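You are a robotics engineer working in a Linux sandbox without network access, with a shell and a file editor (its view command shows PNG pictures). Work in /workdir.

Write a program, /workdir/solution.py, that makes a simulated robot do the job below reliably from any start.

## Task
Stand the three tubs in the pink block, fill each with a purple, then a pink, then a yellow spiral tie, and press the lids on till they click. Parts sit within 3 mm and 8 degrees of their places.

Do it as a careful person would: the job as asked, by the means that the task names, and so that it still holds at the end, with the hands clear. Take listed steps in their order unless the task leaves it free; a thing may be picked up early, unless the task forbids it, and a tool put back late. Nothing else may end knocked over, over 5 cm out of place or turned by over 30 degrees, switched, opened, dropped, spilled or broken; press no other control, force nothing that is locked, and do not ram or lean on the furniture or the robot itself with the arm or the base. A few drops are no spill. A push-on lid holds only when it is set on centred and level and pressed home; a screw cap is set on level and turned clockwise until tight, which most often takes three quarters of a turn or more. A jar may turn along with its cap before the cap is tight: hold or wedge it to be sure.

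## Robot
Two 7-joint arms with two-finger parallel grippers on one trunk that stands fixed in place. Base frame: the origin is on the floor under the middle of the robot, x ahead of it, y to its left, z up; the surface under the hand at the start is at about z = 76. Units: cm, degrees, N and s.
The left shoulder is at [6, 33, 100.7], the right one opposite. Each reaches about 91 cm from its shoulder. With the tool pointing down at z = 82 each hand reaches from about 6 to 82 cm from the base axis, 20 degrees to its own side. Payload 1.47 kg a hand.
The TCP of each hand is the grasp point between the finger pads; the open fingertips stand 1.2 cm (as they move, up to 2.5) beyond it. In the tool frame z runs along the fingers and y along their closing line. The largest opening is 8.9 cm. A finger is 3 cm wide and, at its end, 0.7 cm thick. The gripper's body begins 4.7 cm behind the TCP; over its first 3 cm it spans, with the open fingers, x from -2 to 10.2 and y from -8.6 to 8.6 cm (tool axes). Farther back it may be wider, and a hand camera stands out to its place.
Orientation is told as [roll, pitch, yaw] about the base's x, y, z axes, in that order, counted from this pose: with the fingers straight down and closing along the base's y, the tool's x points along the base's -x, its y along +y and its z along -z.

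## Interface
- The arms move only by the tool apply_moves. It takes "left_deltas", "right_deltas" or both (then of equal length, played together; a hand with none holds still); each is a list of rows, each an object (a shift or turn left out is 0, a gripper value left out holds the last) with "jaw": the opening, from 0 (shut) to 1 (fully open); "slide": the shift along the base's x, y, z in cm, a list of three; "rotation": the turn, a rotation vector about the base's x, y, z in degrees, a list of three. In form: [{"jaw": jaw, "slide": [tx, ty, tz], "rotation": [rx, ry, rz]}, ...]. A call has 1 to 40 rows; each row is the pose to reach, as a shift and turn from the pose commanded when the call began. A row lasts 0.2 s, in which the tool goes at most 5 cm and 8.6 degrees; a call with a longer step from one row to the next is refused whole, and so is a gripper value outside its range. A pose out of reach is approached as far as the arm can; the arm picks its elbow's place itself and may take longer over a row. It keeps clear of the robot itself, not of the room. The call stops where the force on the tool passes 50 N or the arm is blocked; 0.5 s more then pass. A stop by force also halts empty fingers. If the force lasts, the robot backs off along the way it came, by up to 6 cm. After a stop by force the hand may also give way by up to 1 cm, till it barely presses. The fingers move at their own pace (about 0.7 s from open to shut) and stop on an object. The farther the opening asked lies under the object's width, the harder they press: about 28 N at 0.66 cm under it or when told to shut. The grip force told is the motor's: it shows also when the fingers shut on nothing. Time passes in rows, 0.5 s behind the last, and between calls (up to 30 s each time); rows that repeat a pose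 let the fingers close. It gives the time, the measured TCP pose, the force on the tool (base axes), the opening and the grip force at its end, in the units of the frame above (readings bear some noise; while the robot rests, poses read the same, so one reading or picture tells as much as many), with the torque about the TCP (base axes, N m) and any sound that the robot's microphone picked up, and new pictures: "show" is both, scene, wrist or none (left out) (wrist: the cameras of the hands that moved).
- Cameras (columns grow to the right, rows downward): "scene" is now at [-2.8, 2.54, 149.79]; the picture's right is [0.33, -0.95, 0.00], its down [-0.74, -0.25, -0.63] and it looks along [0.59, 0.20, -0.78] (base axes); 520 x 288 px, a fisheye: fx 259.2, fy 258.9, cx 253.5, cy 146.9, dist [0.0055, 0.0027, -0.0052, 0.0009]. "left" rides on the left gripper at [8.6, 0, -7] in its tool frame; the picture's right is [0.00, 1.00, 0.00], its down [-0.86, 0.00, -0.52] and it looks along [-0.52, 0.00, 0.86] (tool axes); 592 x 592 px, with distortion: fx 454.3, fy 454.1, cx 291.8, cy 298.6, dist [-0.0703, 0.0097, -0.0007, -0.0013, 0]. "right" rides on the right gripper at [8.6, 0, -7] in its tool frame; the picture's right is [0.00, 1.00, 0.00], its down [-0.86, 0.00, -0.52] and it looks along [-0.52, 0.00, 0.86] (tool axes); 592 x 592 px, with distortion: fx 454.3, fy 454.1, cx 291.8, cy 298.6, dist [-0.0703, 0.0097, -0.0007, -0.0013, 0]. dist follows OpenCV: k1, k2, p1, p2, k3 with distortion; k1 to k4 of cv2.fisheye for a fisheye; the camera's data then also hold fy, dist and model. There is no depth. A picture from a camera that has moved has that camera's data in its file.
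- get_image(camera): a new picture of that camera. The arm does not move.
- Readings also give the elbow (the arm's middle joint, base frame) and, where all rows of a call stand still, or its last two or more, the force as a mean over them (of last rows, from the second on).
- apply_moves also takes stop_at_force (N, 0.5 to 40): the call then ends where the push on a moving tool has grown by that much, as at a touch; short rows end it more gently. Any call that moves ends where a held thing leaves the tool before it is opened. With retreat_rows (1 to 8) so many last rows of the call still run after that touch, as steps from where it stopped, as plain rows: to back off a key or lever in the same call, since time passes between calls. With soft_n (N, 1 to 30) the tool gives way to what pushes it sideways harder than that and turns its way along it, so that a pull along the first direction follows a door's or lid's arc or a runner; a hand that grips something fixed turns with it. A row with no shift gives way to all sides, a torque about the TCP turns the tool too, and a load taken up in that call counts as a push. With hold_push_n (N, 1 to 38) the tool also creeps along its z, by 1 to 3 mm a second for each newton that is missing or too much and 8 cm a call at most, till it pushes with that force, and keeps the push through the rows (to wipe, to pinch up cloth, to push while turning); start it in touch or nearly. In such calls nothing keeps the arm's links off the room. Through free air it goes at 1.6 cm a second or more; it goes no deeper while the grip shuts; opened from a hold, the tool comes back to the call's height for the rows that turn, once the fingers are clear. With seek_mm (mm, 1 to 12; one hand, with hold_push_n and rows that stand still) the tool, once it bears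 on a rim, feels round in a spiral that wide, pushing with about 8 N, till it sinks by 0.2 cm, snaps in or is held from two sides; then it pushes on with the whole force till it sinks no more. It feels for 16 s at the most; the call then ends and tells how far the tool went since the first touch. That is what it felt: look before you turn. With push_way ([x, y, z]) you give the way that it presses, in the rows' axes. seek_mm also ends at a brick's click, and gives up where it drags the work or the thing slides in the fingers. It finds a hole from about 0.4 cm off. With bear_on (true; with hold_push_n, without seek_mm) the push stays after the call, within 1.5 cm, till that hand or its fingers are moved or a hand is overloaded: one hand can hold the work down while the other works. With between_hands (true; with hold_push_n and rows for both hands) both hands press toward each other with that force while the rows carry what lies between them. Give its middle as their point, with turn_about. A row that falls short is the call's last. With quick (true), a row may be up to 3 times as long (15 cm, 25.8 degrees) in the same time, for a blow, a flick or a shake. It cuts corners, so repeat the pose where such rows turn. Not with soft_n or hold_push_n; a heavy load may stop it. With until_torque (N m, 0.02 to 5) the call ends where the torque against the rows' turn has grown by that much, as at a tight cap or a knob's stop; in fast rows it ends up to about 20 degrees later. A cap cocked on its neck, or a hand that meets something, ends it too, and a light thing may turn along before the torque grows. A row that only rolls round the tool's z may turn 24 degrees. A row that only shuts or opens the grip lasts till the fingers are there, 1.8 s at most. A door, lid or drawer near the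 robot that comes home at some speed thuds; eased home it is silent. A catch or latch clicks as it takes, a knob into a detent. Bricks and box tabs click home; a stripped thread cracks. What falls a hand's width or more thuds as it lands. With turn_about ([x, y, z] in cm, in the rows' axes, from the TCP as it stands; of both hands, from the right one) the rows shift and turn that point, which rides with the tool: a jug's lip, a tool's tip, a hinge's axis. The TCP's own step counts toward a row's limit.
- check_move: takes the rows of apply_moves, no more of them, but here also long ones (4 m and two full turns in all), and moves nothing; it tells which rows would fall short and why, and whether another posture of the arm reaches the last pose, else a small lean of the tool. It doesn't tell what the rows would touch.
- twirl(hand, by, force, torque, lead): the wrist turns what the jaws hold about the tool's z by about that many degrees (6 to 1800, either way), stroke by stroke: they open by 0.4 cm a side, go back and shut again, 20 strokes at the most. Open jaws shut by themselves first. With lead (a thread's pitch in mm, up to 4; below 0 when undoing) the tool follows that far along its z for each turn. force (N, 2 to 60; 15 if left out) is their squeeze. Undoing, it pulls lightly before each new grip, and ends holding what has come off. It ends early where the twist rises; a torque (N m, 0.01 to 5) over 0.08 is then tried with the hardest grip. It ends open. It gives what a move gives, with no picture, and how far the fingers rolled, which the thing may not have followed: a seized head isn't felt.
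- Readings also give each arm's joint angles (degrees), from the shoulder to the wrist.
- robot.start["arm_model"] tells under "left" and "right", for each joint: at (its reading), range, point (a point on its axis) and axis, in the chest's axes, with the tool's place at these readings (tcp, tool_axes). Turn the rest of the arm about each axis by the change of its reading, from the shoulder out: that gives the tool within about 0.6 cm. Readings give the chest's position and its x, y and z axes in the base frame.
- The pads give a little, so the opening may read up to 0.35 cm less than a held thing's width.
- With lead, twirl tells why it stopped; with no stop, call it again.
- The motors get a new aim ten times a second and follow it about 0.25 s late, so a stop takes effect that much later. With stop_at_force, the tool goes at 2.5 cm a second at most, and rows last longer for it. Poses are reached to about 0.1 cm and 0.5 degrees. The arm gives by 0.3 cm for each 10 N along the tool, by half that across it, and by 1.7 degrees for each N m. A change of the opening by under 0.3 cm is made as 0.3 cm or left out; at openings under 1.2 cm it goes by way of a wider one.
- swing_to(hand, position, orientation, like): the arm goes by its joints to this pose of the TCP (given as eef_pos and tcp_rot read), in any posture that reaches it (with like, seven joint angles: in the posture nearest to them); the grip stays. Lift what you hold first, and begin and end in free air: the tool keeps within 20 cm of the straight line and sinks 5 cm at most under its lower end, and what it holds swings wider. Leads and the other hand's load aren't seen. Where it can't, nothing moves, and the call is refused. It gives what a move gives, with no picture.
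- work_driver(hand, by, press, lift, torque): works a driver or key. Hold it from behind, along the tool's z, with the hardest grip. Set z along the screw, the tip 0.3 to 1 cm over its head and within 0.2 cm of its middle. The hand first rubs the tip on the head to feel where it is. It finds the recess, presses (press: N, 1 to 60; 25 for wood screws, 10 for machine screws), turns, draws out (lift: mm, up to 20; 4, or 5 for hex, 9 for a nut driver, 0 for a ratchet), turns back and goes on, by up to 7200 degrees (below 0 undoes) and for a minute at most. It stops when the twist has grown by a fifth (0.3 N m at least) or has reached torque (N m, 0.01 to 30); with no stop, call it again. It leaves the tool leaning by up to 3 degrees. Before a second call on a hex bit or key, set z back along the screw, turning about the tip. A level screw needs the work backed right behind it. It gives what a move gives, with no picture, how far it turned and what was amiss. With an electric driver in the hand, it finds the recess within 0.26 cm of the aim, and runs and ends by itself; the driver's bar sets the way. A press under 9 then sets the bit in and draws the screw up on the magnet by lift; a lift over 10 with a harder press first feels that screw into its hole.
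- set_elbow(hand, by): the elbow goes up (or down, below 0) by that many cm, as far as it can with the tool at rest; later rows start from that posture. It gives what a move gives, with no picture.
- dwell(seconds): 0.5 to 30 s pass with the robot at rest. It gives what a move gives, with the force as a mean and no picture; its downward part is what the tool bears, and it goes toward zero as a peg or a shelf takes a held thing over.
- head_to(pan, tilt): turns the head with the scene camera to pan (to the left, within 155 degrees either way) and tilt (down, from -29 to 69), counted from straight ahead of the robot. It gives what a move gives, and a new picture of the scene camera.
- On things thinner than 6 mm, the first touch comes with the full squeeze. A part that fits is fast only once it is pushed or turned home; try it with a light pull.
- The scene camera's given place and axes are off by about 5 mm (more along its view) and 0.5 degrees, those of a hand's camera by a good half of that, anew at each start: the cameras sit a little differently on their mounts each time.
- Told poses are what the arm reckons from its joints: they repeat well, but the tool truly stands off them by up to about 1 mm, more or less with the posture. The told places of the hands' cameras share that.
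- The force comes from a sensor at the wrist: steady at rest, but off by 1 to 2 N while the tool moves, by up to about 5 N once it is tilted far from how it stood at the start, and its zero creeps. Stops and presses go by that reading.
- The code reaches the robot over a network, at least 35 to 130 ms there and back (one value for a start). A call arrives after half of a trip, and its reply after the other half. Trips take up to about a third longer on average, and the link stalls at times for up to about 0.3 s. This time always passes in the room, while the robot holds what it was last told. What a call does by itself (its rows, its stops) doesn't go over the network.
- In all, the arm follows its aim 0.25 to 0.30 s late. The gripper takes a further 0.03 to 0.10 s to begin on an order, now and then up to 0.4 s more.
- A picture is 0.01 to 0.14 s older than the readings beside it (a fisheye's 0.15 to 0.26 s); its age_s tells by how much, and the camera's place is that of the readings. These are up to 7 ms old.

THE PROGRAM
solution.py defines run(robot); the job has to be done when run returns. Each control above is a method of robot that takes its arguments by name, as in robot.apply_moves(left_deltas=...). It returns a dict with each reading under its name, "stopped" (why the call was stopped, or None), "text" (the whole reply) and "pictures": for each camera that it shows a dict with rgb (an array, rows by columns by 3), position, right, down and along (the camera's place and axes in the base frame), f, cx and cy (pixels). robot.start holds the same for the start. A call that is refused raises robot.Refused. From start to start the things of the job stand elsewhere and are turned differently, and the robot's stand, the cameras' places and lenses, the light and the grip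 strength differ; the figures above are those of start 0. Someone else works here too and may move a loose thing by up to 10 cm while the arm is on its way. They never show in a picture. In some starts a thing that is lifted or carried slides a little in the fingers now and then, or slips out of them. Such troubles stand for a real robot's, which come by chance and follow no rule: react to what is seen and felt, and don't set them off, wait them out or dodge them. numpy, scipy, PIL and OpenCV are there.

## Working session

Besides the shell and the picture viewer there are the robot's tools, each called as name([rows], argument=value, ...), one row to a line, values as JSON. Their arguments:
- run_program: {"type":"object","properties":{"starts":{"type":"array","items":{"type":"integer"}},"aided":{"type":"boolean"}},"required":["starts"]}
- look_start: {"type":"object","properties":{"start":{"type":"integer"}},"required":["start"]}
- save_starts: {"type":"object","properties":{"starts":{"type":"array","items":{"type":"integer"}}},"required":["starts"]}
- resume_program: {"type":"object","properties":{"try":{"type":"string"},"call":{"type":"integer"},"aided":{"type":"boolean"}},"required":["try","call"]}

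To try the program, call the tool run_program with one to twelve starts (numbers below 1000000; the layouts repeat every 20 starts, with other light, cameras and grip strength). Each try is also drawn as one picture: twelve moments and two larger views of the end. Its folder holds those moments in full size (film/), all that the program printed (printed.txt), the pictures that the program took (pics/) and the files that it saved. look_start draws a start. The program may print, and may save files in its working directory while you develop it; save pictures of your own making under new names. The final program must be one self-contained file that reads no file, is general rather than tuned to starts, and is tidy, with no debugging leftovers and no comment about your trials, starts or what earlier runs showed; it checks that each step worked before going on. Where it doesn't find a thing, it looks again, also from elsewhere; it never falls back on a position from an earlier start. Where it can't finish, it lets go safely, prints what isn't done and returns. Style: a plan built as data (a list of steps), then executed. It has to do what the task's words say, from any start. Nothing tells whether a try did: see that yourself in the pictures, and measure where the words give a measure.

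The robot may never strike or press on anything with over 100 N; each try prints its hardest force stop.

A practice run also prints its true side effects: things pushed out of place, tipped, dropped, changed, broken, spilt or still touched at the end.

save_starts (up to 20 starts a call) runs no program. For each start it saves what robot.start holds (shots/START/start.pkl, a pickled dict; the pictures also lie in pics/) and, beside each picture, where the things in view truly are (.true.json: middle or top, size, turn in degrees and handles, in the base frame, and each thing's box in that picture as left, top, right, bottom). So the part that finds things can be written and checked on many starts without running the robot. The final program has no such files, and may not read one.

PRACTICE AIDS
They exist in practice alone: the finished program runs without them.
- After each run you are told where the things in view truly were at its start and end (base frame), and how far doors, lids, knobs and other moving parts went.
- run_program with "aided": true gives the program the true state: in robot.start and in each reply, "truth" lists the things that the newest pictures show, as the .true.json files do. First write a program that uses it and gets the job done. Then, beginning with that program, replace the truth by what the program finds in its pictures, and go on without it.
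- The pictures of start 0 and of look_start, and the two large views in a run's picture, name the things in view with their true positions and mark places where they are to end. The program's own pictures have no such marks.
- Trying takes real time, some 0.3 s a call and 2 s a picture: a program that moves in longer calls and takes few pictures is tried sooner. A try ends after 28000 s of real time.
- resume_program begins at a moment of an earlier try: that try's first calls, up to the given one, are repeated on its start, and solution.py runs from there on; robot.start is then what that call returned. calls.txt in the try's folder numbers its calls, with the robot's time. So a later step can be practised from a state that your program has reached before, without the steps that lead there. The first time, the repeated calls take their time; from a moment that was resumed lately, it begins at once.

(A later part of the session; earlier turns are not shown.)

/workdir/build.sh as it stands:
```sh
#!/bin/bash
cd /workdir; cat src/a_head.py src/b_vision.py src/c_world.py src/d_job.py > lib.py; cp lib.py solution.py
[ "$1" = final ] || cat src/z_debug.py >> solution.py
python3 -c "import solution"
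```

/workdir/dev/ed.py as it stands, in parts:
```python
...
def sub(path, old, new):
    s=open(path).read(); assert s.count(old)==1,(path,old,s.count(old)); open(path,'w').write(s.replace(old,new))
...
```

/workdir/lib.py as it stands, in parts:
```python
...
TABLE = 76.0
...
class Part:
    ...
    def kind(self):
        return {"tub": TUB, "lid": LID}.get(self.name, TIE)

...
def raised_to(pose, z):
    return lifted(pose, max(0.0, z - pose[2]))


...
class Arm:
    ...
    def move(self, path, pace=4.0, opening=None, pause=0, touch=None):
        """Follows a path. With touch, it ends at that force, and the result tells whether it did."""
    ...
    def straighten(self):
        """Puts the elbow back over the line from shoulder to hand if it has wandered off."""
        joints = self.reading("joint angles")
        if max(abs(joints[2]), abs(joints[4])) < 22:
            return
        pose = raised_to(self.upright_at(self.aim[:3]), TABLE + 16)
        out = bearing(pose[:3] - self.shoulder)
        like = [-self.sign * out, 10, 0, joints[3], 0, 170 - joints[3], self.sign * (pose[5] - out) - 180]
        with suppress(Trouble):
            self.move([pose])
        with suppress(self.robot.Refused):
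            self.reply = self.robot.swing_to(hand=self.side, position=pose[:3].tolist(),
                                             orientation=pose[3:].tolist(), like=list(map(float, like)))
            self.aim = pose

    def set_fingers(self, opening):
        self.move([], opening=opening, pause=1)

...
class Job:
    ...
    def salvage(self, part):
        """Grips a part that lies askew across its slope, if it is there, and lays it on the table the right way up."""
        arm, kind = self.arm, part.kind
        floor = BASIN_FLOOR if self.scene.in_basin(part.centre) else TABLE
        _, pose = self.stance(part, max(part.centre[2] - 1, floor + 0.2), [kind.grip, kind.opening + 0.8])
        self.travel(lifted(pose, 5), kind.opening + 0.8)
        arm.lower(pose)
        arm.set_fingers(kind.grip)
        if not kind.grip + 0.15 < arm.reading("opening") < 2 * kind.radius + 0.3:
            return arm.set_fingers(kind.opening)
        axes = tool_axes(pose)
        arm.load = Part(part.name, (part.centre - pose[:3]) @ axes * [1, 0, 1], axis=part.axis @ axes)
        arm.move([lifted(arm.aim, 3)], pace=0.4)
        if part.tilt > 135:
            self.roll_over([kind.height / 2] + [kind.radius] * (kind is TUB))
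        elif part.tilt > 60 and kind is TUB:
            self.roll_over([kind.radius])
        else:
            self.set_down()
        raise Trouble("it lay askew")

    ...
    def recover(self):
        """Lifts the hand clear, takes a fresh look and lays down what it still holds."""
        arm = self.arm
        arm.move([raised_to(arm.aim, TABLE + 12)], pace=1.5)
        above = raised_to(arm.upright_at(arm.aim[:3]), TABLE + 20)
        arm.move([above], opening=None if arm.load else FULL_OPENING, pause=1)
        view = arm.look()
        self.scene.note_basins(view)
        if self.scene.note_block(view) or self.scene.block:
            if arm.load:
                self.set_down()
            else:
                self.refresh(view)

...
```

```bash
cd /workdir && cat src/b_vision.py
```

```text
# -------------------------------------------------------------------------------------- vision

class View:
    """A picture of a hand's camera. mount corrects the camera's told place and axes."""

    def __init__(self, picture, opening, mount, balance):
        self.picture, self.opening, self.masks = picture, opening, {}
        self.told_axes = np.column_stack([picture[k] for k in ("right", "down", "along")])
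        self.tool = self.told_axes @ CAMERA_AXES.T
        self.tcp = picture["position"] - self.tool @ CAMERA_PLACE
        self.remount(mount)
        self.rgb = picture["rgb"].astype(np.float32) * np.float32(balance)
        self.grey = self.rgb.mean(2)
        self.tone = np.log(cv2.GaussianBlur(self.rgb, (0, 0), 0.8) + 20)
        self.grain = float(np.median(np.linalg.norm(self.tone[2:] - self.tone[:-2], axis=2))) + 0.01
        self.clear = np.ones(self.grey.shape, np.float32)
        self.clear = self.clear_of(self.from_tool(points) for box in FINGER_BOXES
                                   for points in on_fingers(box_points(*box, 0.5), opening))

    def remount(self, mount):
        self.eye = self.picture["position"] + self.told_axes @ mount[:3]
        self.axes = self.told_axes @ turn(mount[3:], 1)
        return self

    def from_tool(self, points):
        return points @ self.tool.T + self.tcp

    def project(self, points):
        local = (points - self.eye) @ self.axes
        depth = np.maximum(local[..., 2], 1e-3)
        x, y = np.clip(local[..., 0] / depth, -2, 2), np.clip(local[..., 1] / depth, -2, 2)
        k1, k2, p1, p2, k3 = self.picture["dist"]
        r2 = x * x + y * y
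        scale = 1 + r2 * (k1 + r2 * (k2 + r2 * k3))
        u = x * scale + 2 * p1 * x * y + p2 * (r2 + 2 * x * x)
        v = y * scale + 2 * p2 * x * y + p1 * (r2 + 2 * y * y)
        return np.stack([self.picture["f"] * u + self.picture["cx"],
                         self.picture["fy"] * v + self.picture["cy"]], -1)

    def clear_of(self, bodies):
        """An image that is 1 where neither a finger nor one of these convex bodies is."""
        clear = self.clear.copy()
        for points in bodies:
            cv2.fillConvexPoly(clear, cv2.convexHull(self.project(points).astype(np.int32)), 0)
        return clear

    def seen(self, points, parts=()):
        """Which points lie in the picture and not behind a finger or one of these parts."""
        return sample(self.clear_of(part.hull() for part in parts), self.project(points)) > 0.99

    def normals(self, points, tangents, outward):
        """The pixels of edge points, and the unit vectors across the edge on its outward side."""
        pixels = self.project(points)
        across = unit(self.project(points + 0.01 * tangents) - pixels)[..., ::-1] * [1, -1]
        side = np.sum((self.project(points + 0.01 * outward) - pixels) * across, -1, keepdims=True)
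        return pixels, np.where(side < 0, -across, across)

    def colour(self, name):
        """An image that is 1 where the picture has that colour."""
        if name not in self.masks:
            unclipped = np.where(self.picture["rgb"] > 251, np.float32(272), self.rgb)
            soft = cv2.GaussianBlur(unclipped, (0, 0), 1.5 if name in ("block", "card") else 0.6)
            red, green, blue = cv2.split(soft)
            hue, saturation, value = cv2.split(cv2.cvtColor(soft, cv2.COLOR_RGB2HSV))
            if name == "black":
                mask = value < 0.45 * np.median(value)
            elif name == "block":
                mask = ((red + blue) / 2 - green > 0.06 * value + 2) & (red > green + 8)
            elif name == "card":
                mask = (green - blue > 0.035 * value) | (self.picture["rgb"][..., 1] > 242)
            else:
                middle, spread, least = HUES[name]
                mask = (np.abs((hue - middle + 180) % 360 - 180) < spread) & (saturation > least) & (value > 25)
            self.masks[name] = mask * self.clear * (self.roughness() if name == "pink" else 1)
        return self.masks[name]

    def roughness(self):
        """An image that is 1 on a tie's coils and 0 on smooth faces, such as the block's."""
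        red = self.tone[..., 0]
        variance = gaussian_filter(red ** 2, 1.5) - gaussian_filter(red, 1.5) ** 2
        return np.clip(np.sqrt(np.maximum(variance, 0)) / 0.08 - 0.4, 0, 1)


def sample(image, pixels):
    """The image's values at pixels of any array shape; zero outside of it."""
    flat = pixels.reshape(-1, 2).astype(np.float32)
    rows = np.pad(flat, ((0, -len(flat) % 512), (0, 0))).reshape(-1, 512, 2)
    values = cv2.remap(image, rows, None, cv2.INTER_LINEAR)
    return values.reshape(-1, *image.shape[2:])[:len(flat)].reshape(pixels.shape[:-1] + image.shape[2:])


def edge_field(grey, valid):
    """A complex image: its size is near 1 on edges, faint or strong, and its angle twice that of their normal."""
    image = np.log(grey + 20)
    slope = gaussian_filter(image, 0.8, (1, 0)) + 1j * gaussian_filter(image, 0.8, (0, 1))
    grain = 2.5 * np.median(np.abs(slope[valid])) + 1e-3
    return valid * slope ** 2 / (maximum_filter(np.abs(slope), 3) ** 2 + grain ** 2)


def find_steps(image, pixels, across, reach):
    """Where the image falls most steeply along each normal within reach, and how steeply."""
    offsets = np.arange(-reach - 2, reach + 2.01, 0.5)
    profiles = sample(image, pixels[:, None] + offsets[:, None] * across[:, None])
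    fall = -2 * gaussian_filter1d(profiles, 1.6, axis=1, order=1)
    rows, best = np.arange(len(pixels)), fall[:, 4:-4].argmax(1) + 4
    before, peak, after = fall[rows, best - 1], fall[rows, best], fall[rows, best + 1]
    shift = offsets[best] + 0.25 * (before - after) / np.minimum(before - 2 * peak + after, -1e-6)
    inside = (pixels.min(1) > reach + 3) & (pixels.max(1) < min(image.shape) - reach - 4)
    return pixels + shift[:, None] * across, peak * (inside & (peak >= before) & (peak >= after))


def calibrate(views):
    """Finds how a camera really sits on its hand from the outline of the open fingers."""
    edges = [np.linspace(a, b, count) for a, b, count in FINGER_EDGES]
    along = np.concatenate([np.gradient(edge, axis=0) for edge in edges])
    view = views[0].remount(np.zeros(6))
    points = view.from_tool(np.concatenate(on_fingers(np.concatenate(edges), view.opening)))
    tangents = np.concatenate([-along * [1, -1, 1], along]) @ view.tool.T
    inward = np.cross(tangents, points - view.eye)
    image = np.mean([each.grey for each in views], 0)

    across = view.normals(points, tangents, inward)[1]
    shifts = box_points((-1, -1, -1), (1, 1, 1), 0.08) * [1, 1, 1.8]
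    pixels = view.project(points - (shifts @ view.told_axes.T)[:, None])
    soft = gaussian_filter(np.log(image + 10), 1.5)
    contrast = sample(soft, pixels - 4 * across) - sample(soft, pixels + 4 * across)
    mount = np.r_[shifts[np.clip(contrast, -0.7, 0.7).mean(1).argmax()], 0, 0, 0]
    likely_error = np.array([0.2, 0.2, 0.45, 0.25, 0.25, 0.25])
    for reach in (7, 4, 2):
        pixels, across = view.remount(mount).normals(points, tangents, inward)
        found, strength = find_steps(image, pixels, across, reach)

        def misfit(guess):
            gaps = np.sum((view.remount(guess).project(points) - found) * across, 1)
            return np.r_[gaps[strength > 4], 0.4 * guess / likely_error]

        mount = least_squares(misfit, mount, loss="soft_l1", f_scale=reach / 3).x
    return mount


def white_balance(views):
    """The gains that turn the table, which fills most of these views, grey."""
    pixels = np.concatenate([view.rgb[view.clear > 0][::7] for view in views])
    dull = pixels[(np.ptp(pixels, axis=1) < 0.3 * pixels.max(1)) & (pixels.max(1) < 245)]
    tint = np.median(dull / dull.mean(1, keepdims=True), 0)
    return 1 / tint


class Chart:
    """A level grid over the table, on which pictures are laid out as if seen from above."""

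    def __init__(self, low, high, cell=0.1):
        self.low, self.cell = np.array(low[:2], float), cell
        ticks = [np.arange(low[k], high[k], cell) for k in (0, 1)]
        self.xy = np.stack(np.meshgrid(*ticks, indexing="ij"), -1)

    def pixels(self, view, z):
        return view.project(np.dstack([self.xy, np.full(self.xy.shape[:2], z)]))

    def ring_mean(self, image, inner, outer, harmonic=0):
        """For each cell, the mean of the image over a ring round it, or a harmonic along the ring."""
        half = int(outer / self.cell) + 2
        x, y = np.mgrid[-half:half + 1, -half:half + 1] * self.cell
        radius = np.hypot(x, y)
        kernel = np.clip(np.minimum(radius - inner, outer - radius) / self.cell + 0.5, 0, 1)
        kernel = kernel / kernel.sum() * (np.exp(-1j * harmonic * np.arctan2(y, x)) if harmonic else 1)
        return fftconvolve(image, kernel, "same")

    def circle_votes(self, view, z, inner, outer):
        """For each cell, how much of a ring at height z is covered by edges that run round it."""
        pixels = self.pixels(view, z)
        valid = cv2.erode(sample(view.clear, pixels), np.ones((9, 9))) > 0.99
        if not valid.any():
            return np.zeros(valid.shape)
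        edges = edge_field(sample(gaussian_filter(view.grey, 0.6), pixels), valid)
        return self.ring_mean(edges, inner, outer, 2).real

    def peaks(self, score, least, spacing):
        """The places and scores of the score's local maxima, best first."""
        top = (score == maximum_filter(score, int(2 * spacing / self.cell) | 1)) & (score > least)
        return sorted(zip(self.xy[top], score[top]), key=lambda peak: -peak[1])


def round_edges(view, part, with_foot):
    """Points on the edges that a tub or lid shows to this view, their tangents and their spokes."""
    rays = spokes(90, part.axis)
    facing = rays @ unit(np.cross(part.axis, np.cross(view.eye - part.centre, part.axis)))
    top = part.kind.height / 2
    if part.kind is LID:
        rings = [(LID.radius, top - LID_BEVEL, facing < 0.2), (LID.radius, -top, facing > 0.4)]
    else:
        rings = [(TUB.radius, top, facing < 2), (TUB.radius - TUB_WALL, top, facing < 2)]
        rings += [(TUB.radius, -top, facing > 0.3)] * with_foot
    points = np.concatenate([part.centre + z * part.axis + radius * rays[arc] for radius, z, arc in rings])
    outward = np.concatenate([rays[arc] for _, _, arc in rings])
    return points, np.cross(part.axis, outward), outward


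def edge_agreement(view, part, shifts, with_foot):
    """For each shift of a tub or lid, the share of its edges that the picture shows."""
    points, tangents, outward = round_edges(view, part, with_foot)
    shown = view.seen(points)
    if shown.mean() < 0.4:
        return np.zeros(len(shifts))
    across = view.normals(points[shown], tangents[shown], outward[shown])[1]
    pixels = view.project(points[shown] + shifts[:, None])

    def step(offset, way):
        return np.linalg.norm(sample(view.tone, pixels + offset + way)
                              - sample(view.tone, pixels + offset - way), axis=-1)

    sharp = step(0, across)
    beside = np.maximum(step(1.5 * across, across), step(-1.5 * across, across))
    along = step(0, across[:, ::-1] * [1, -1])
    return np.mean((sharp - along) / (np.maximum(np.maximum(sharp, beside), along) + view.grain), 1)


def tie_agreement(view, part, shifts):
    """For each shift of a tie, how well its colour ends at the outer and inner outline of the ring."""
    rays = spokes(132, part.axis)
    core = part.centre + TIE_RING * rays
    sideways = unit(np.cross(np.cross(part.axis, rays), core - view.eye))
    mask = gaussian_filter(view.colour(part.name), 1.0)
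    score = 0
    for side in (-sideways, sideways):
        for depth in (0.04, 0.12):
            for sign in (1, -1):
                points = core + (TIE_COIL - sign * depth) * side
                score += sign * sample(mask, view.project(points + shifts[:, None])).mean(1)
    return score / 4


def best_shift(view, part, shifts, with_foot=True):
    if part.kind is TIE:
        score = tie_agreement(view, part, shifts)
    else:
        score = edge_agreement(view, part, shifts, with_foot)
    return Part(part.name, part.centre + shifts[score.argmax()], float(score.max()), part.axis)


def locate(view, part, span=0.5, with_foot=True):
    """The part, shifted level by up to span to where it agrees best with the view."""
    for step in (span / 8, span / 32):
        part = best_shift(view, part, box_points((-span, -span, 0), (span, span, 0), step), with_foot)
        span = step * 1.5
    return part


def locate_held_tie(view, tie):
    """A tie's size tells little of its distance, so a clear shift up the picture is read as a slide down."""
    sideways = view.tool[:, 0]
    level = best_shift(view, tie, box_points((-1.2, -0.06, 0), (1.2, 0.06, 0), 0.02) @ view.tool.T)
    shift = (level.centre - tie.centre) @ sideways
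    if shift > 0.17:
        sight = level.centre - view.eye
        level.centre = level.centre + sight * min(shift, 0.4) / abs(sight @ sideways)
    return level


def locate_held(view, part):
    """A held part's pose, allowing for a slide between the pads and a swing about their closing line."""
    if part.kind is TIE:
        return locate_held_tie(view, part)
    closing, sight = view.tool[:, 1], unit(part.centre - view.eye)
    ways = np.array([np.cross(closing, sight), closing, 3 * sight])
    for spans, step, swings in (((1.2, 0, 0.32), 0.04, np.arange(-24, 25, 4)),
                                ((0.1, 0.08, 0.1), 0.02, np.arange(-4, 5, 2)),
                                ((0.03, 0.01, 0.03), 0.01, np.arange(-1.5, 1.6, 0.5))):
        shifts = box_points(-np.array(spans), spans, step) @ ways
        tries = [best_shift(view, Part(part.name, part.centre, axis=turn(closing, swing) @ part.axis), shifts)
                 for swing in swings]
        part = max(tries, key=lambda each: each.score)
    return part


def spot_tubs(view, chart, floor):
    band = TUB.radius - TUB_WALL - 0.1, TUB.radius + 0.1
    rim, foot = chart.circle_votes(view, floor + TUB.height, *band), chart.circle_votes(view, floor + 0.2, *band)
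    score = np.sqrt(np.clip(rim, 0, 1) * np.clip(foot, 0, 1))
    return [Part("tub", at_height(xy, floor + TUB.height / 2)) for xy, _ in chart.peaks(score, 0.1, 2.0)[:12]]


def spot_lids(view, chart, floor):
    white = sample(view.tone.min(2), chart.pixels(view, floor + LID.height))
    score = chart.circle_votes(view, floor + LID.height, LID.radius - 0.2, LID.radius + 0.07)
    around = chart.ring_mean(white, 2.9, 3.3) + 0.15
    for band in ((-1, 1.2), (1.2, 2.0), (2.0, 2.5)):
        score *= chart.ring_mean(white, *band) > around
    score *= chart.ring_mean(white ** 2, -1, 2.2) - chart.ring_mean(white, -1, 2.2) ** 2 < 0.12 ** 2
    return [Part("lid", at_height(xy, floor + LID.height / 2)) for xy, _ in chart.peaks(score, 0.3, 2.5)[:5]]


def spot_ties(view, chart, floor, name):
    z = floor + TIE_COIL
    mask = cv2.morphologyEx(sample(view.colour(name), chart.pixels(view, z)), cv2.MORPH_CLOSE,
                            cv2.getStructuringElement(cv2.MORPH_ELLIPSE, (5, 5)))
    score = (chart.ring_mean(mask, TIE_RING - TIE_COIL, TIE.radius)
             - 0.7 * chart.ring_mean(mask, -1, 0.75) - chart.ring_mean(mask, 1.9, 2.5))
    return [Part(name, at_height(xy, z)) for xy, _ in chart.peaks(score, 0.25, 1.5)[:5]]


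def spot_patches(views, chart, name, hidden):
    """Ties in any attitude: where all views show their colour beside the hidden bodies."""
    masks, patches = [gaussian_filter(view.colour(name) * view.clear_of(hidden), 2) for view in views], []
    for z in np.arange(TABLE + 0.5, BASIN_TOP + 1, 0.25):
        shared = np.min([sample(mask, chart.pixels(view, z)) for mask, view in zip(masks, views)], 0)
        inside, around = (chart.ring_mean(shared, *(TIE.radius + np.array(band))) for band in ((-3, 0), (0.3, 1)))
        peaks = chart.peaks(gaussian_filter(inside - 1.5 * around, 3), 0.09, TIE.radius)
        patches += [Part(name, at_height(xy, z), share) for xy, share in peaks]
    return patches


def outline_agreement(view, kind, centres, axes, blur):
    """For each pose of a tub or lid, either end up, how evenly the picture shows its whole outline."""
    edges = edge_field(gaussian_filter(view.grey, 0.6), cv2.erode(view.clear, np.ones((9, 9))) > 0)
    edges = np.float32(gaussian_filter(np.dstack([edges.real, edges.imag]), (blur, blur, 0)))
    sight = view.eye - centres
    axes = np.where(np.sum(axes * sight, 1, keepdims=True) < 0, -axes, axes)
    side, angles = unit(np.cross(axes, sight)), np.radians(np.arange(7.5, 180, 15))[:, None, None]
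    arc, end = kind.radius * (np.cos(angles) * side + np.sin(angles) * np.cross(side, axes)), kind.height / 2 * axes
    lines = [arc - end, kind.radius * side + np.linspace(-0.6 * end, 0.6 * end, 4)] + [arc + end] * (kind is TUB)
    votes = []
    for line, way in product(lines, (-1, 1)):
        pixels = view.project(centres + way * line)
        u, v = np.moveaxis(unit(np.gradient(pixels, axis=0)), -1, 0)
        votes.append(np.sum(sample(edges, pixels) * np.stack([u * u - v * v, -2 * u * v], -1), -1))
    stretches = np.concatenate(votes).reshape(-1, 4, len(centres)).mean(1)
    return stretches.mean(0) - stretches.std(0) / 2


def spot_basins(view, chart):
    pixels = chart.pixels(view, BASIN_TOP)
    blue, valid = sample(view.colour("blue"), pixels), sample(view.clear, pixels)
    score = np.minimum(chart.ring_mean(blue, BASIN_RADIUS - 0.6, BASIN_RADIUS),
                       chart.ring_mean(valid - blue, BASIN_RADIUS, BASIN_RADIUS + 0.6))
    score -= chart.ring_mean(valid - blue, BASIN_RADIUS - 0.6, BASIN_RADIUS)
    return chart.peaks(score, 0.25, 10)


def block_edges(view, block, covers, reach):
    """Searches near the block's outline: the edges found, their normals, which are sound and which in sight."""
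    points, outward = block.outline()
    pixels, across = view.normals(points, np.cross(outward, UP), outward)
    found, strength = find_steps(np.ascontiguousarray(view.rgb[..., 0]), pixels, across, reach)
    # A side that is seen almost edge-on has its foot too close to its top to tell them apart.
    side_width = np.sum((view.project(points + (TABLE - BLOCK_TOP) * UP) - pixels) * across, 1)
    visible = view.seen(points, covers) & view.seen(points + 0.3 * outward, covers)
    visible &= (side_width < 1) | (side_width > 12)
    return found, across, visible & (strength > 4), visible


def fit_block(view, block, covers, reaches):
    """Refines the block's pose on its edges; the score counts edges found less edges missed."""
    values = start = np.r_[at_height(block.top, BLOCK_TOP), block.yaw]
    for reach in reaches:
        found, across, used, visible = block_edges(view, Block(values[:3], values[3]), covers, reach)
        if used.sum() < 30:
            return Block(values[:3], values[3])

        def gaps(guess):
            return np.sum((view.project(Block(guess[:3], guess[3]).outline()[0]) - found) * across, 1)[used]

        def misfit(guess):
            scaled = 3 * gaps(guess) / reach
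            return np.r_[np.sign(scaled) * np.sqrt(np.log1p(scaled ** 2)), (guess - start) / [0.3, 0.3, 0.04, 1.0]]

        values = least_squares(misfit, values).x
    score = (np.sum(np.abs(gaps(values)) < 1.0) - 0.4 * visible.sum()) / len(visible)
    return Block(values[:3], values[3], score * (abs(values[2] - BLOCK_TOP) < 0.3))


def blobs(mask, chart, least_area):
    """The outlines of a chart's patches, in cm, largest first."""
    mask = cv2.morphologyEx(np.uint8(mask > 0.5), cv2.MORPH_OPEN, np.ones((3, 3)))
    outlines = cv2.findContours(mask, cv2.RETR_EXTERNAL, cv2.CHAIN_APPROX_NONE)[0]
    outlines = [np.float32(each[:, 0, ::-1] * chart.cell + chart.low) for each in outlines]
    return sorted((each for each in map(cv2.convexHull, outlines) if cv2.contourArea(each) > least_area),
                  key=cv2.contourArea, reverse=True)


def spot_blocks(view, chart, covers):
    """The block fitted to each large pink patch, from either end, since a patch may be cut off."""
    pink, blocks = sample(view.colour("block"), chart.pixels(view, BLOCK_TOP - 0.8)), []
    for outline in blobs(pink, chart, 0.4 * BLOCK_LENGTH * BLOCK_WIDTH)[:3]:
        middle, (first, second), angle = cv2.minAreaRect(outline)
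        yaw = (angle + (90 if first > second else 0) + 90) % 180 - 90
        missing = turn(UP, yaw)[:, 1] * (BLOCK_LENGTH - max(first, second))
        for end in (-0.5, 0.5):
            guess = Block(at_height(middle, BLOCK_TOP) + end * missing, yaw)
            blocks.append(fit_block(view, guess, covers, (14, 10, 5, 2)))
    return blocks


def spot_card(views):
    """The middle of the standing leaflet's front foot and the bearing from its front to its back."""
    half, slope = CARD_WIDTH / 2, np.array([CARD_DEPTH / 2, 0, CARD_HEIGHT])
    edges = [([0, y, 0], unit(slope)) for y in np.linspace(1 - half, half - 1, 14)]
    edges += [([0, side * half, 0] + t * slope, [0, -side, 0]) for side in (-1, 1) for t in (0.06, 0.15, 0.3, 0.5)]
    points, inward = np.array(edges).transpose(1, 0, 2)
    points[:, 2] += TABLE
    best, span = np.array([64.0, 16.0, 0.0]), np.array([24.0, 32.0, 32.0])
    for step in (2.0, 0.8, 0.3):
        poses = best + box_points(-span / [1, 1, 2], span / [1, 1, 2], step) * [1, 1, 2]
        axes = Rotation.from_rotvec(poses * UP, degrees=True).as_matrix().transpose(0, 2, 1)
        score = np.zeros(len(poses))
        for view in views:
            on, off = (view.project((points + way * step * inward) @ axes + poses[:, None] * [1, 1, 0])
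                       for way in (1, -1))
            shown = sample(view.clear, on) * sample(view.clear, off)
            score += np.mean(shown * (sample(view.colour("card"), on) - sample(view.colour("card"), off)), 1)
        best, span = poses[score.argmax()], step * np.array([2, 2, 4])
    return (at_height(best, TABLE), best[2]) if score.max() > 0.3 else None
```

```bash
cd /workdir && cat src/z_debug.py dev/x_drop.py dev/x_tubs.py dev/ed.py dev/lg.sh dev/drops.py; ls; ls -d runs/* | tail -20
```

```text
# ---- development logging
import pickle as _pk, time as _time, traceback as _tb
np.set_printoptions(precision=2, suppress=True, linewidth=200)
_S = dict(n=0, truth=[], t=0, log=None, last={})
def _log(*a):
    if _S['log'] is None: _S['log'] = open('log.txt', 'w')
    print(f"[{_S['n']} {_S['t']}]", *a, file=_S['log'], flush=True)
_TN = {'tub': 'tie tub', 'lid': 'tub lid', 'tie': 'spiral hair tie'}
def _true(p):
    c = [t for t in _S['truth'] if t['name'] == _TN.get(p.name, _TN['tie'])]
    if not c: return ''
    t = min(c, key=lambda t: np.linalg.norm(t['centre'] - p.centre))
    return f" err{p.centre - t['centre']} ttilt {t['tilt']}" if apart(p.centre, t['centre']) < 3 else ' ?'
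def _fmt(x):
    if isinstance(x, Part): return f"<{x.name} {x.centre} s{x.score:.2f} t{x.tilt:.1f}{_true(x)}>"
    if isinstance(x, Arm): return x.side
    if isinstance(x, (View, Job, Scene)): return ''
    if isinstance(x, Block): return f"<block {x.top} {x.yaw:.1f} s{x.score:.2f}>"
    if isinstance(x, (list, tuple)): return '(' + ' '.join(map(_fmt, x)) + ')'
    if isinstance(x, float): return f'{x:.2f}'
    return str(x)
def _trace(owner, name, enter=False):
    if (name not in owner) if isinstance(owner, dict) else not hasattr(owner, name): return
    f = owner[name] if isinstance(owner, dict) else getattr(owner, name)
    def g(*a, **k):
        if enter: _log('>>', name, _fmt(a))
        try: r = f(*a, **k)
        except Trouble as e:
            _log('!!', name, e); raise
        if not enter: _log(name, '->', _fmt(r))
        return r
    if isinstance(owner, dict): owner[name] = g
    else: setattr(owner, name, g)
for _n in 'put_in press_home pick set_down line_up recover survey salvage loosen roll_over look_down'.split(): _trace(Job, _n, True)
for _n in 'choose find_again inspect push upside_down rolling_place'.split(): _trace(Job, _n)
_trace(Scene, 'spot_stray'); _trace(Job, 'stance'); _trace(Scene, 'note_block'); _trace(Scene, 'note_parts'); _trace(globals(), 'locate_held'); _trace(globals(), 'calibrate'); _trace(globals(), 'spot_card')
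class _Spy:
    def __init__(s, r): s.r = r; s.start = r.start; s.Refused = r.Refused
    def __getattr__(s, name):
        def f(**k):
            r = getattr(s.r, name)(**k); _S['n'] += 1
            if 'time' in r: _S['t'] = r['time']; _S['last'] = r
            if name == 'get_image':
                _S['truth'] = r.get('truth', []); c = k['camera']
                arm = [a for a in _S['job'].arms if a.side == c]
                if arm: _pk.dump(dict(pic=r['pictures'][c], truth=_S['truth'], opening=arm[0].reading('opening'), mount=arm[0].mount, balance=arm[0].balance, side=c, load=arm[0].load and vars(arm[0].load), fitted=list(_S['job'].scene.fitted), card=_S['job'].scene.card, basins=_S['job'].scene.basins, block=_S['job'].scene.block and vars(_S['job'].scene.block)), open(f"v{_S['n']:04d}.pkl", 'wb'))
                _log('pic', c)
            elif name in ('apply_moves', 'swing_to'):
                h = k.get('hand') or ('left' if 'left_deltas' in k else 'right')
                _log('   mv', h[0], len(k.get(h + '_deltas', [])), r[h + '_eef_pos'], r[h + '_tcp_rot'], 'F', r[h + '_contact_force'], 'o', r[h + '_opening'], r[h + '_grip_force'], 'q', np.round(r[h + '_joint angles']).astype(int), (r['stopped'] or '')[:90], r.get('heard', ''))
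            elif name == 'check_move': _log('   check', r['text'][:200])
            return r
        return f
_run, _init = run, Job.__init__
def _i(self, robot): _S['job'] = self; _init(self, robot)
Job.__init__ = _i
def run(robot):
    t0 = _time.time()
    try:
        _run(_Spy(robot))
        if '_after' in globals(): _after(_S['job'])
    except Exception: _log(_tb.format_exc()); raise
    finally: _log('wall', round(_time.time() - t0), 'cpu', round(_time.process_time()))

# dev only: lets the load go at an awkward place of its carry, as a slip would
_D = dict(seen=set(), rng=None, step=None, armed=False)
_P = dict(tub=0.0, lid=1.0, tie=1.0)
_pi = Job.put_in
def _pi2(self, name, socket):
    _D['step'] = (name, socket); return _pi(self, name, socket)
Job.put_in = _pi2
_tr = Job.travel
def _tr2(job, goal, opening=None):
    arm = job.arm
    if _D['rng'] is None: _D['rng'] = np.random.default_rng(int(arm.robot.start['pictures']['left']['rgb'].mean() * 1000))
    rng = _D['rng']
    if not arm.load or _D['step'] in _D['seen'] or apart(goal, job.scene.block.socket(_D['step'][1])) > 2: return _tr(job, goal, opening)
    _D['seen'].add(_D['step'])
    if rng.random() >= _P.get(arm.load.name, _P['tie']): return _tr(job, goal, opening)
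    kind = arm.load.kind; path = job.route(arm, goal)
    fine = [p for p in arm.steps(path, 0.25, 0.8) if p[2] > path[1][2] - 0.01 and apart(p, arm.aim) > 1]
    gaps = job.scene.gaps(np.array([at_height(p, BASIN_FLOOR) for p in fine])) - kind.radius
    i = int(rng.choice(np.flatnonzero(gaps < 0.2))); spot = fine[i]; j = max(i - 3, 0)
    before = arm.steps([path[0]] + fine[j % 10:j + 1:10], 2.6); after = [fine[min(j + k, len(fine) - 1)] for k in (10, 20)]
    jaw = (2 * kind.radius + 0.8) / FULL_OPENING; key = arm.side + '_deltas'
    rows = [arm.row(p) for p in before + after]
    for r in rows[len(before):]: r['jaw'] = jaw
    arm.robot.apply_moves(**{key: rows[-40:]}); arm.aim = after[-1]
    arm.reply = arm.robot.apply_moves(**{key: [{'jaw': kind.grip / FULL_OPENING}]})
    _log('DROP', arm.load.name, _D['step'], spot[:3].round(1)); arm.load = None
    raise Trouble('it slipped out of the fingers')
Job.travel = _tr2
_print = print
def print(*a, **k):
    if 'file' in k or ':' not in str(a[0])[12:]: _print(*[str(x)[:150] if 'file' not in k else x for x in a], **k)

# dev only: the plan ends after the tubs
_bp = build_plan
def build_plan():
    p = _bp(); return p[:4] + p[-1:]
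_P.update(tub=1.0)
A,B,C,D,Z=['/workdir/src/'+n for n in ('a_head.py','b_vision.py','c_world.py','d_job.py','z_debug.py')]
def sub(path, old, new):
    s=open(path).read(); assert s.count(old)==1,(path,old,s.count(old)); open(path,'w').write(s.replace(old,new))
def between(path,a,b,new):
    s=open(path).read(); i=s.index(a); j=s.index(b,i+1); open(path,'w').write(s[:i]+new+s[j:])
#!/bin/bash
# lg.sh RUN FROM TO [regex]
awk -F'[][ ]' -v a=$2 -v b=$3 '$2>=a && $2<=b' /workdir/runs/$1/log.txt | grep -E "${4:-.}" | sed 's/ q \[[^]]*\]//; s/stopped in row.*/STOP/; s/  */ /g' | cut -c1-${W:-170}
import sys,re; sys.path.insert(0,'/workdir/dev')
from rv import *
TN = {'tub': 'tie tub', 'lid': 'tub lid', 'tie': 'spiral hair tie'}
for r in sorted(glob.glob(f'/workdir/runs/{sys.argv[1]}*')):
    print(r[14:])
    L=open(r+'/log.txt').read().splitlines()
    for i,l in enumerate(L):
        m=re.match(r'\[(\d+) .*DROP (\w+) (.*)',l)
        if not m: continue
        n=next(int(re.match(r'\[(\d+)',x).group(1)) for x in L[i:] if ' pic ' in x)
        v,d=ld('',f'{r}/v{n:04d}.pkl')
        T=[t for t in d['truth'] if t['name']==TN.get(m.group(2),TN['tie'])]
        T=sorted(T,key=lambda t:apart(t['centre'],v.tcp))[:1]
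        near=[(t['name'].split()[-1],round(apart(t['centre'],T[0]['centre']),1)) for t in d['truth'] if T and t is not T[0] and apart(t['centre'],T[0]['centre'])<(14 if 'basin' in t['name'] else 5.5)]
        b=Block(**d['block']); loc=[(np.array(t['centre'])-b.top)@turn(UP,b.yaw) for t in T]
        print('  ',n,m.group(3),v.tcp[:2].round(0),[(t['centre'],t['tilt']) for t in T],'blk',[x[:2].round(1).tolist() for x in loc if abs(x[0])<8 and abs(x[1])<16],near)
base.py
build.sh
dev
lib.py
mont.py
pics
runs
shots
solution.py
src
src_v1
src_v2
src_v3
start0
truth.py
vis.py
runs/017_start309
runs/017_start310
runs/017_start311
runs/018_start215
runs/018_start216
runs/018_start217
runs/018_start218
runs/018_start219
runs/018_start220
runs/019_start221
runs/019_start222
runs/019_start224
runs/020_start222
runs/020_start224
runs/020_start229
runs/020_start233
runs/021_start222
runs/021_start224
runs/021_start229
runs/021_start233
```

```bash
cd /workdir && cp -r src src_v4 && python3 - <<'E'
import sys; sys.path.insert(0,'dev')
from ed import *
sub(D,"""            return arm.set_fingers(kind.opening)
""","""            arm.set_fingers(kind.opening)
            return
""")
sub(D,"""        arm.move([raised_to(arm.aim, TABLE + 12)], pace=1.5)
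        above = raised_to""","""        with suppress(Trouble):
            arm.move([raised_to(arm.aim, TABLE + 12)], pace=1.5)
        arm.straighten()
        above = raised_to""")
E
./build.sh && cat dev/x_drop.py dev/x_tubs.py >> solution.py && awk 'length>120' lib.py | wc -l; python3 -m pyflakes lib.py 2>&1 | head
```

```text
0
python3.13: No module named pyflakes
```

run_program(starts=[215,216,217,218,219,220], aided=true)

```text
start 215: the program ran to its end; ended at 416 s after 245 calls; force stops 0; side effects: none; picture: runs/022_start215/film.png
truly, at the start (base frame, cm): counter display block middle [51.9, 14.0, 77.0], turned 106.0 degrees; tie tub middle [39.4, 23.4, 77.8], turned -93.0 degrees; spiral hair tie middle [42.2, 39.9, 76.9], turned 101.0 degrees; spiral hair tie middle [47.5, -9.8, 76.9], turned 112.0 degrees; spiral hair tie middle [39.1, 50.5, 76.9], turned 135.0 degrees; tie tub middle [38.4, 15.4, 77.8], turned -118.0 degrees; spiral hair tie middle [38.1, -15.6, 76.9], turned 135.0 degrees; spiral hair tie middle [35.3, 40.1, 76.9], turned 158.0 degrees; spiral hair tie middle [49.1, -16.5, 76.9], turned 169.0 degrees; tie tub middle [39.0, 5.8, 77.8], turned -100.0 degrees; spiral hair tie middle [43.3, -20.0, 76.9], turned -168.0 degrees; spiral hair tie middle [40.7, -9.3, 76.9], turned -151.0 degrees; tub lid middle [28.2, 26.1, 76.6], turned 90.0 degrees; tub lid middle [30.4, 14.9, 76.6], turned 84.0 degrees; tub lid middle [27.7, 5.5, 76.6], turned -82.0 degrees; second spiral tie basin middle [43.8, -14.3, 79.0], turned -85.0 degrees
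truly, at the end (base frame, cm): counter display block middle [51.9, 14.0, 77.0], turned 106.0 degrees; tie tub middle [49.7, 21.4, 78.4], turned -70.0 degrees; spiral hair tie middle [47.5, -9.8, 76.9], turned 112.0 degrees; spiral hair tie middle [39.1, 50.5, 76.9], turned 135.0 degrees; tie tub middle [51.9, 13.9, 78.4], turned -120.0 degrees; spiral hair tie middle [38.1, -15.6, 76.9], turned 135.0 degrees; spiral hair tie middle [35.3, 40.1, 76.9], turned 158.0 degrees; spiral hair tie middle [49.1, -16.5, 76.9], turned 169.0 degrees; tie tub middle [54.0, 6.4, 78.4], turned -104.0 degrees; spiral hair tie middle [43.3, -20.0, 76.9], turned -168.0 degrees; spiral hair tie middle [40.7, -9.3, 76.9], turned -151.0 degrees; tub lid middle [28.2, 26.1, 76.6], turned 90.0 degrees; tub lid middle [30.4, 14.9, 76.6], turned 84.0 degrees; tub lid middle [27.7, 5.5, 76.6], turned -82.0 degrees; first spiral tie basin middle [38.9, 44.7, 79.0], turned -79.0 degrees; spiral hair tie middle [33.4, 46.7, 76.9], turned 101.0 degrees
All three tubs are filled and closed.

start 216: the program ran to its end; ended at 1028 s after 581 calls; force stops 0; side effects: none; picture: runs/022_start216/film.png
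truly, at the start (base frame, cm): counter display block middle [54.3, 18.7, 77.0], turned -91.0 degrees; tie tub middle [43.3, 28.7, 77.8], turned -83.0 degrees; spiral hair tie middle [49.4, 44.9, 76.9], turned 79.0 degrees; spiral hair tie middle [49.3, -9.5, 76.9], turned 110.0 degrees; spiral hair tie middle [50.5, 55.9, 76.9], turned 113.0 degrees; tie tub middle [38.2, 21.1, 77.8], turned 124.0 degrees; spiral hair tie middle [39.8, -15.0, 76.9], turned 133.0 degrees; spiral hair tie middle [43.2, 47.7, 76.9], turned 136.0 degrees; spiral hair tie middle [50.8, -16.1, 76.9], turned 167.0 degrees; tie tub middle [45.2, 5.8, 77.8], turned 32.0 degrees; spiral hair tie middle [53.9, 50.0, 76.9], turned 159.0 degrees; spiral hair tie middle [44.9, -19.6, 76.9], turned -170.0 degrees; spiral hair tie middle [42.6, -8.8, 76.9], turned -153.0 degrees; tub lid middle [35.3, 31.9, 76.6], turned -103.0 degrees; tub lid middle [29.7, 22.1, 76.6], turned -122.0 degrees; tub lid middle [36.3, 4.1, 76.6], turned 115.0 degrees
truly, at the end (base frame, cm): counter display block middle [71.6, 22.3, 77.0], turned -74.0 degrees; tie tub middle [43.3, 28.7, 77.8], turned -83.0 degrees; spiral hair tie middle [49.4, 44.9, 76.9], turned 79.0 degrees; spiral hair tie middle [50.5, 55.9, 76.9], turned 113.0 degrees; tie tub middle [71.5, 22.3, 78.4], turned -129.0 degrees; spiral hair tie middle [39.8, -15.0, 76.9], turned 133.0 degrees; spiral hair tie middle [43.2, 47.7, 76.9], turned 136.0 degrees; tie tub middle [69.5, 29.7, 78.4], turned 6.0 degrees; spiral hair tie middle [53.9, 50.0, 76.9], turned 159.0 degrees; spiral hair tie middle [44.9, -19.6, 76.9], turned -170.0 degrees; tub lid middle [35.3, 31.9, 76.6], turned -103.0 degrees; tub lid middle [29.7, 22.1, 76.6], turned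 -122.0 degrees; tub lid middle [36.3, 4.1, 76.6], turned 115.0 degrees; spiral hair tie middle [43.9, 54.5, 76.9], turned 79.0 degrees; first spiral tie basin middle [48.2, 50.6, 79.0], turned -101.0 degrees
Not done: stand a tub in the right socket

start 217: the program ran to its end; ended at 369 s after 217 calls; force stops 0; side effects: none; picture: runs/022_start217/film.png
truly, at the start (base frame, cm): counter display block middle [55.8, 18.3, 77.0], turned -83.0 degrees; tie tub middle [60.2, 43.2, 77.8], turned -61.0 degrees; spiral hair tie middle [45.1, -6.4, 76.9], turned 117.0 degrees; tie tub middle [45.4, 16.2, 77.8], turned 53.0 degrees; spiral hair tie middle [36.2, -12.9, 76.9], turned 140.0 degrees; spiral hair tie middle [47.3, -12.8, 76.9], turned 174.0 degrees; tie tub middle [63.6, 0.3, 77.8], turned 173.0 degrees; spiral hair tie middle [41.8, -16.9, 76.9], turned -163.0 degrees; spiral hair tie middle [38.3, -6.4, 76.9], turned -146.0 degrees; tub lid middle [30.7, 31.9, 76.6], turned -20.0 degrees; tub lid middle [43.0, 28.0, 76.6], turned 154.0 degrees; tub lid middle [33.0, 12.7, 76.6], turned -144.0 degrees; second spiral tie basin middle [41.7, -11.1, 79.0], turned -80.0 degrees; first spiral tie basin middle [41.0, 53.9, 79.0], turned -93.0 degrees; leaflet middle [79.7, 26.4, 89.3], turned -82.0 degrees
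truly, at the end (base frame, cm): counter display block middle [55.8, 18.3, 77.0], turned -83.0 degrees; tie tub middle [55.0, 26.0, 78.4], turned -165.0 degrees; spiral hair tie middle [45.1, -6.4, 76.9], turned 117.0 degrees; tie tub middle [55.7, 18.2, 78.4], turned 53.0 degrees; spiral hair tie middle [36.2, -12.9, 76.9], turned 140.0 degrees; spiral hair tie middle [47.3, -12.8, 76.9], turned 174.0 degrees; tie tub middle [56.7, 10.5, 78.4], turned -165.0 degrees; spiral hair tie middle [41.8, -16.9, 76.9], turned -163.0 degrees; spiral hair tie middle [38.3, -6.4, 76.9], turned -146.0 degrees; tub lid middle [30.7, 31.9, 76.6], turned -20.0 degrees; tub lid middle [43.0, 28.0, 76.6], turned 154.0 degrees; tub lid middle [33.0, 12.7, 76.6], turned -144.0 degrees; first spiral tie basin middle [41.0, 53.9, 79.0], turned -93.0 degrees; spiral hair tie middle [36.2, 57.2, 76.9], turned 87.0 degrees
All three tubs are filled and closed.

start 218: the program ran to its end; ended at 205 s after 129 calls; force stops 0; side effects: none; picture: runs/022_start218/film.png
truly, at the start (base frame, cm): counter display block middle [51.0, 21.0, 77.0], turned -90.0 degrees; tie tub middle [42.0, 34.1, 77.8], turned 145.0 degrees; spiral hair tie middle [47.2, -8.9, 76.9], turned 108.0 degrees; tie tub middle [62.6, 38.3, 77.8], turned -16.0 degrees; spiral hair tie middle [37.5, -14.2, 76.9], turned 131.0 degrees; spiral hair tie middle [48.4, -15.6, 76.9], turned 165.0 degrees; tie tub middle [36.5, 10.0, 77.8], turned 60.0 degrees; spiral hair tie middle [42.4, -18.9, 76.9], turned -172.0 degrees; spiral hair tie middle [40.4, -8.0, 76.9], turned -155.0 degrees; tub lid middle [30.4, 33.2, 76.6], turned -48.0 degrees; tub lid middle [41.3, 21.9, 76.6], turned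 94.0 degrees; tub lid middle [28.6, 3.6, 76.6], turned -83.0 degrees; second spiral tie basin middle [43.2, -13.1, 79.0], turned -89.0 degrees; leaflet middle [68.6, 11.7, 89.3], turned -85.0 degrees; first spiral tie basin middle [36.8, 52.9, 79.0], turned -97.0 degrees
truly, at the end (base frame, cm): counter display block middle [51.0, 21.0, 77.0], turned -90.0 degrees; tie tub middle [51.0, 21.0, 78.4], turned 103.0 degrees; spiral hair tie middle [47.2, -8.9, 76.9], turned 108.0 degrees; tie tub middle [51.0, 28.8, 78.4], turned -70.0 degrees; spiral hair tie middle [37.5, -14.2, 76.9], turned 131.0 degrees; spiral hair tie middle [48.4, -15.6, 76.9], turned 165.0 degrees; tie tub middle [51.0, 13.2, 78.4], turned 55.0 degrees; spiral hair tie middle [42.4, -18.9, 76.9], turned -172.0 degrees; spiral hair tie middle [40.4, -8.0, 76.9], turned -155.0 degrees; tub lid middle [30.4, 33.2, 76.6], turned -48.0 degrees; tub lid middle [41.3, 21.9, 76.6], turned 94.0 degrees; tub lid middle [28.6, 3.6, 76.6], turned -83.0 degrees; first spiral tie basin middle [36.8, 52.9, 79.0], turned -97.0 degrees
All three tubs are filled and closed.

start 219: the program ran to its end; ended at 294 s after 183 calls; force stops 0; side effects: none; picture: runs/022_start219/film.png
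truly, at the start (base frame, cm): counter display block middle [51.4, 13.9, 77.0], turned -82.0 degrees; tie tub middle [40.6, 20.1, 77.8], turned -75.0 degrees; spiral hair tie middle [38.0, 36.9, 76.9], turned 98.0 degrees; spiral hair tie middle [39.2, -11.3, 76.9], turned 121.0 degrees; spiral hair tie middle [35.6, 47.7, 76.9], turned 132.0 degrees; tie tub middle [31.2, 24.2, 77.8], turned 91.0 degrees; spiral hair tie middle [30.9, -18.5, 76.9], turned 144.0 degrees; spiral hair tie middle [31.2, 37.5, 76.9], turned 155.0 degrees; spiral hair tie middle [41.8, -17.6, 76.9], turned 178.0 degrees; tie tub middle [37.5, 4.2, 77.8], turned -36.0 degrees; spiral hair tie middle [40.7, 43.2, 76.9], turned 178.0 degrees; spiral hair tie middle [36.7, -22.1, 76.9], turned -159.0 degrees; spiral hair tie middle [32.4, -11.9, 76.9], turned -142.0 degrees; tub lid middle [54.4, 36.7, 76.6], turned -78.0 degrees; tub lid middle [27.7, 15.0, 76.6], turned 180.0 degrees; tub lid middle [28.8, 6.0, 76.6], turned 73.0 degrees
truly, at the end (base frame, cm): counter display block middle [51.4, 13.9, 77.0], turned -82.0 degrees; tie tub middle [51.4, 13.8, 78.4], turned 27.0 degrees; spiral hair tie middle [38.0, 36.9, 76.9], turned 98.0 degrees; spiral hair tie middle [39.2, -11.3, 76.9], turned 121.0 degrees; spiral hair tie middle [35.6, 47.7, 76.9], turned 132.0 degrees; tie tub middle [50.3, 21.6, 78.4], turned 62.0 degrees; spiral hair tie middle [30.9, -18.5, 76.9], turned 144.0 degrees; spiral hair tie middle [31.2, 37.5, 76.9], turned 155.0 degrees; spiral hair tie middle [41.8, -17.6, 76.9], turned 178.0 degrees; tie tub middle [52.5, 6.1, 78.4], turned -36.0 degrees; spiral hair tie middle [40.7, 43.2, 76.9], turned 178.0 degrees; spiral hair tie middle [36.7, -22.1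, 76.9], turned -159.0 degrees; spiral hair tie middle [32.4, -11.9, 76.9], turned -142.0 degrees; tub lid middle [54.4, 36.7, 76.6], turned -78.0 degrees; tub lid middle [27.7, 15.0, 76.6], turned 180.0 degrees; tub lid middle [28.8, 6.0, 76.6], turned 73.0 degrees
All three tubs are filled and closed.

start 220: the program ran to its end; ended at 486 s after 303 calls; force stops 2, the hardest at 74 N; side effects: none; picture: runs/022_start220/film.png
truly, at the start (base frame, cm): counter display block middle [59.4, 19.1, 77.0], turned -92.0 degrees; tie tub middle [47.0, 29.5, 77.8], turned 99.0 degrees; spiral hair tie middle [53.3, -6.6, 76.9], turned 116.0 degrees; tie tub middle [50.6, 18.9, 77.8], turned -98.0 degrees; spiral hair tie middle [44.4, -13.1, 76.9], turned 139.0 degrees; spiral hair tie middle [55.4, -13.1, 76.9], turned 173.0 degrees; tie tub middle [48.9, 11.6, 77.8], turned -90.0 degrees; spiral hair tie middle [49.9, -17.1, 76.9], turned -164.0 degrees; spiral hair tie middle [46.5, -6.6, 76.9], turned -147.0 degrees; tub lid middle [37.4, 38.6, 76.6], turned 0.0 degrees; tub lid middle [34.2, 20.7, 76.6], turned -170.0 degrees; tub lid middle [35.5, 7.9, 76.6], turned -168.0 degrees; second spiral tie basin middle [49.9, -11.3, 79.0], turned -81.0 degrees; leaflet middle [79.0, 13.0, 89.3], turned -100.0 degrees
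truly, at the end (base frame, cm): counter display block middle [59.4, 19.1, 77.0], turned -92.0 degrees; tie tub middle [51.2, 27.5, 78.4], turned 89.0 degrees; spiral hair tie middle [50.4, 50.8, 76.9], turned 92.0 degrees; spiral hair tie middle [53.3, -6.6, 76.9], turned 116.0 degrees; spiral hair tie middle [49.0, 61.8, 76.9], turned 126.0 degrees; tie tub middle [59.3, 19.1, 78.4], turned -88.0 degrees; spiral hair tie middle [44.4, -13.1, 76.9], turned 139.0 degrees; spiral hair tie middle [43.7, 52.1, 76.9], turned 149.0 degrees; spiral hair tie middle [55.4, -13.1, 76.9], turned 173.0 degrees; tie tub middle [59.1, 11.3, 78.4], turned -106.0 degrees; spiral hair tie middle [53.7, 56.8, 76.9], turned 172.0 degrees; spiral hair tie middle [46.5, -6.6, 76.9], turned -147.0 degrees; tub lid middle [37.4, 38.6, 76.6], turned 0.0 degrees; tub lid middle [34.2, 20.7, 76.6], turned -170.0 degrees; tub lid middle [35.5, 7.9, 76.6], turned -168.0 degrees; spiral hair tie middle [42.9, 58.9, 76.9], turned 92.0 degrees
Not done: stand a tub in the left socket
```

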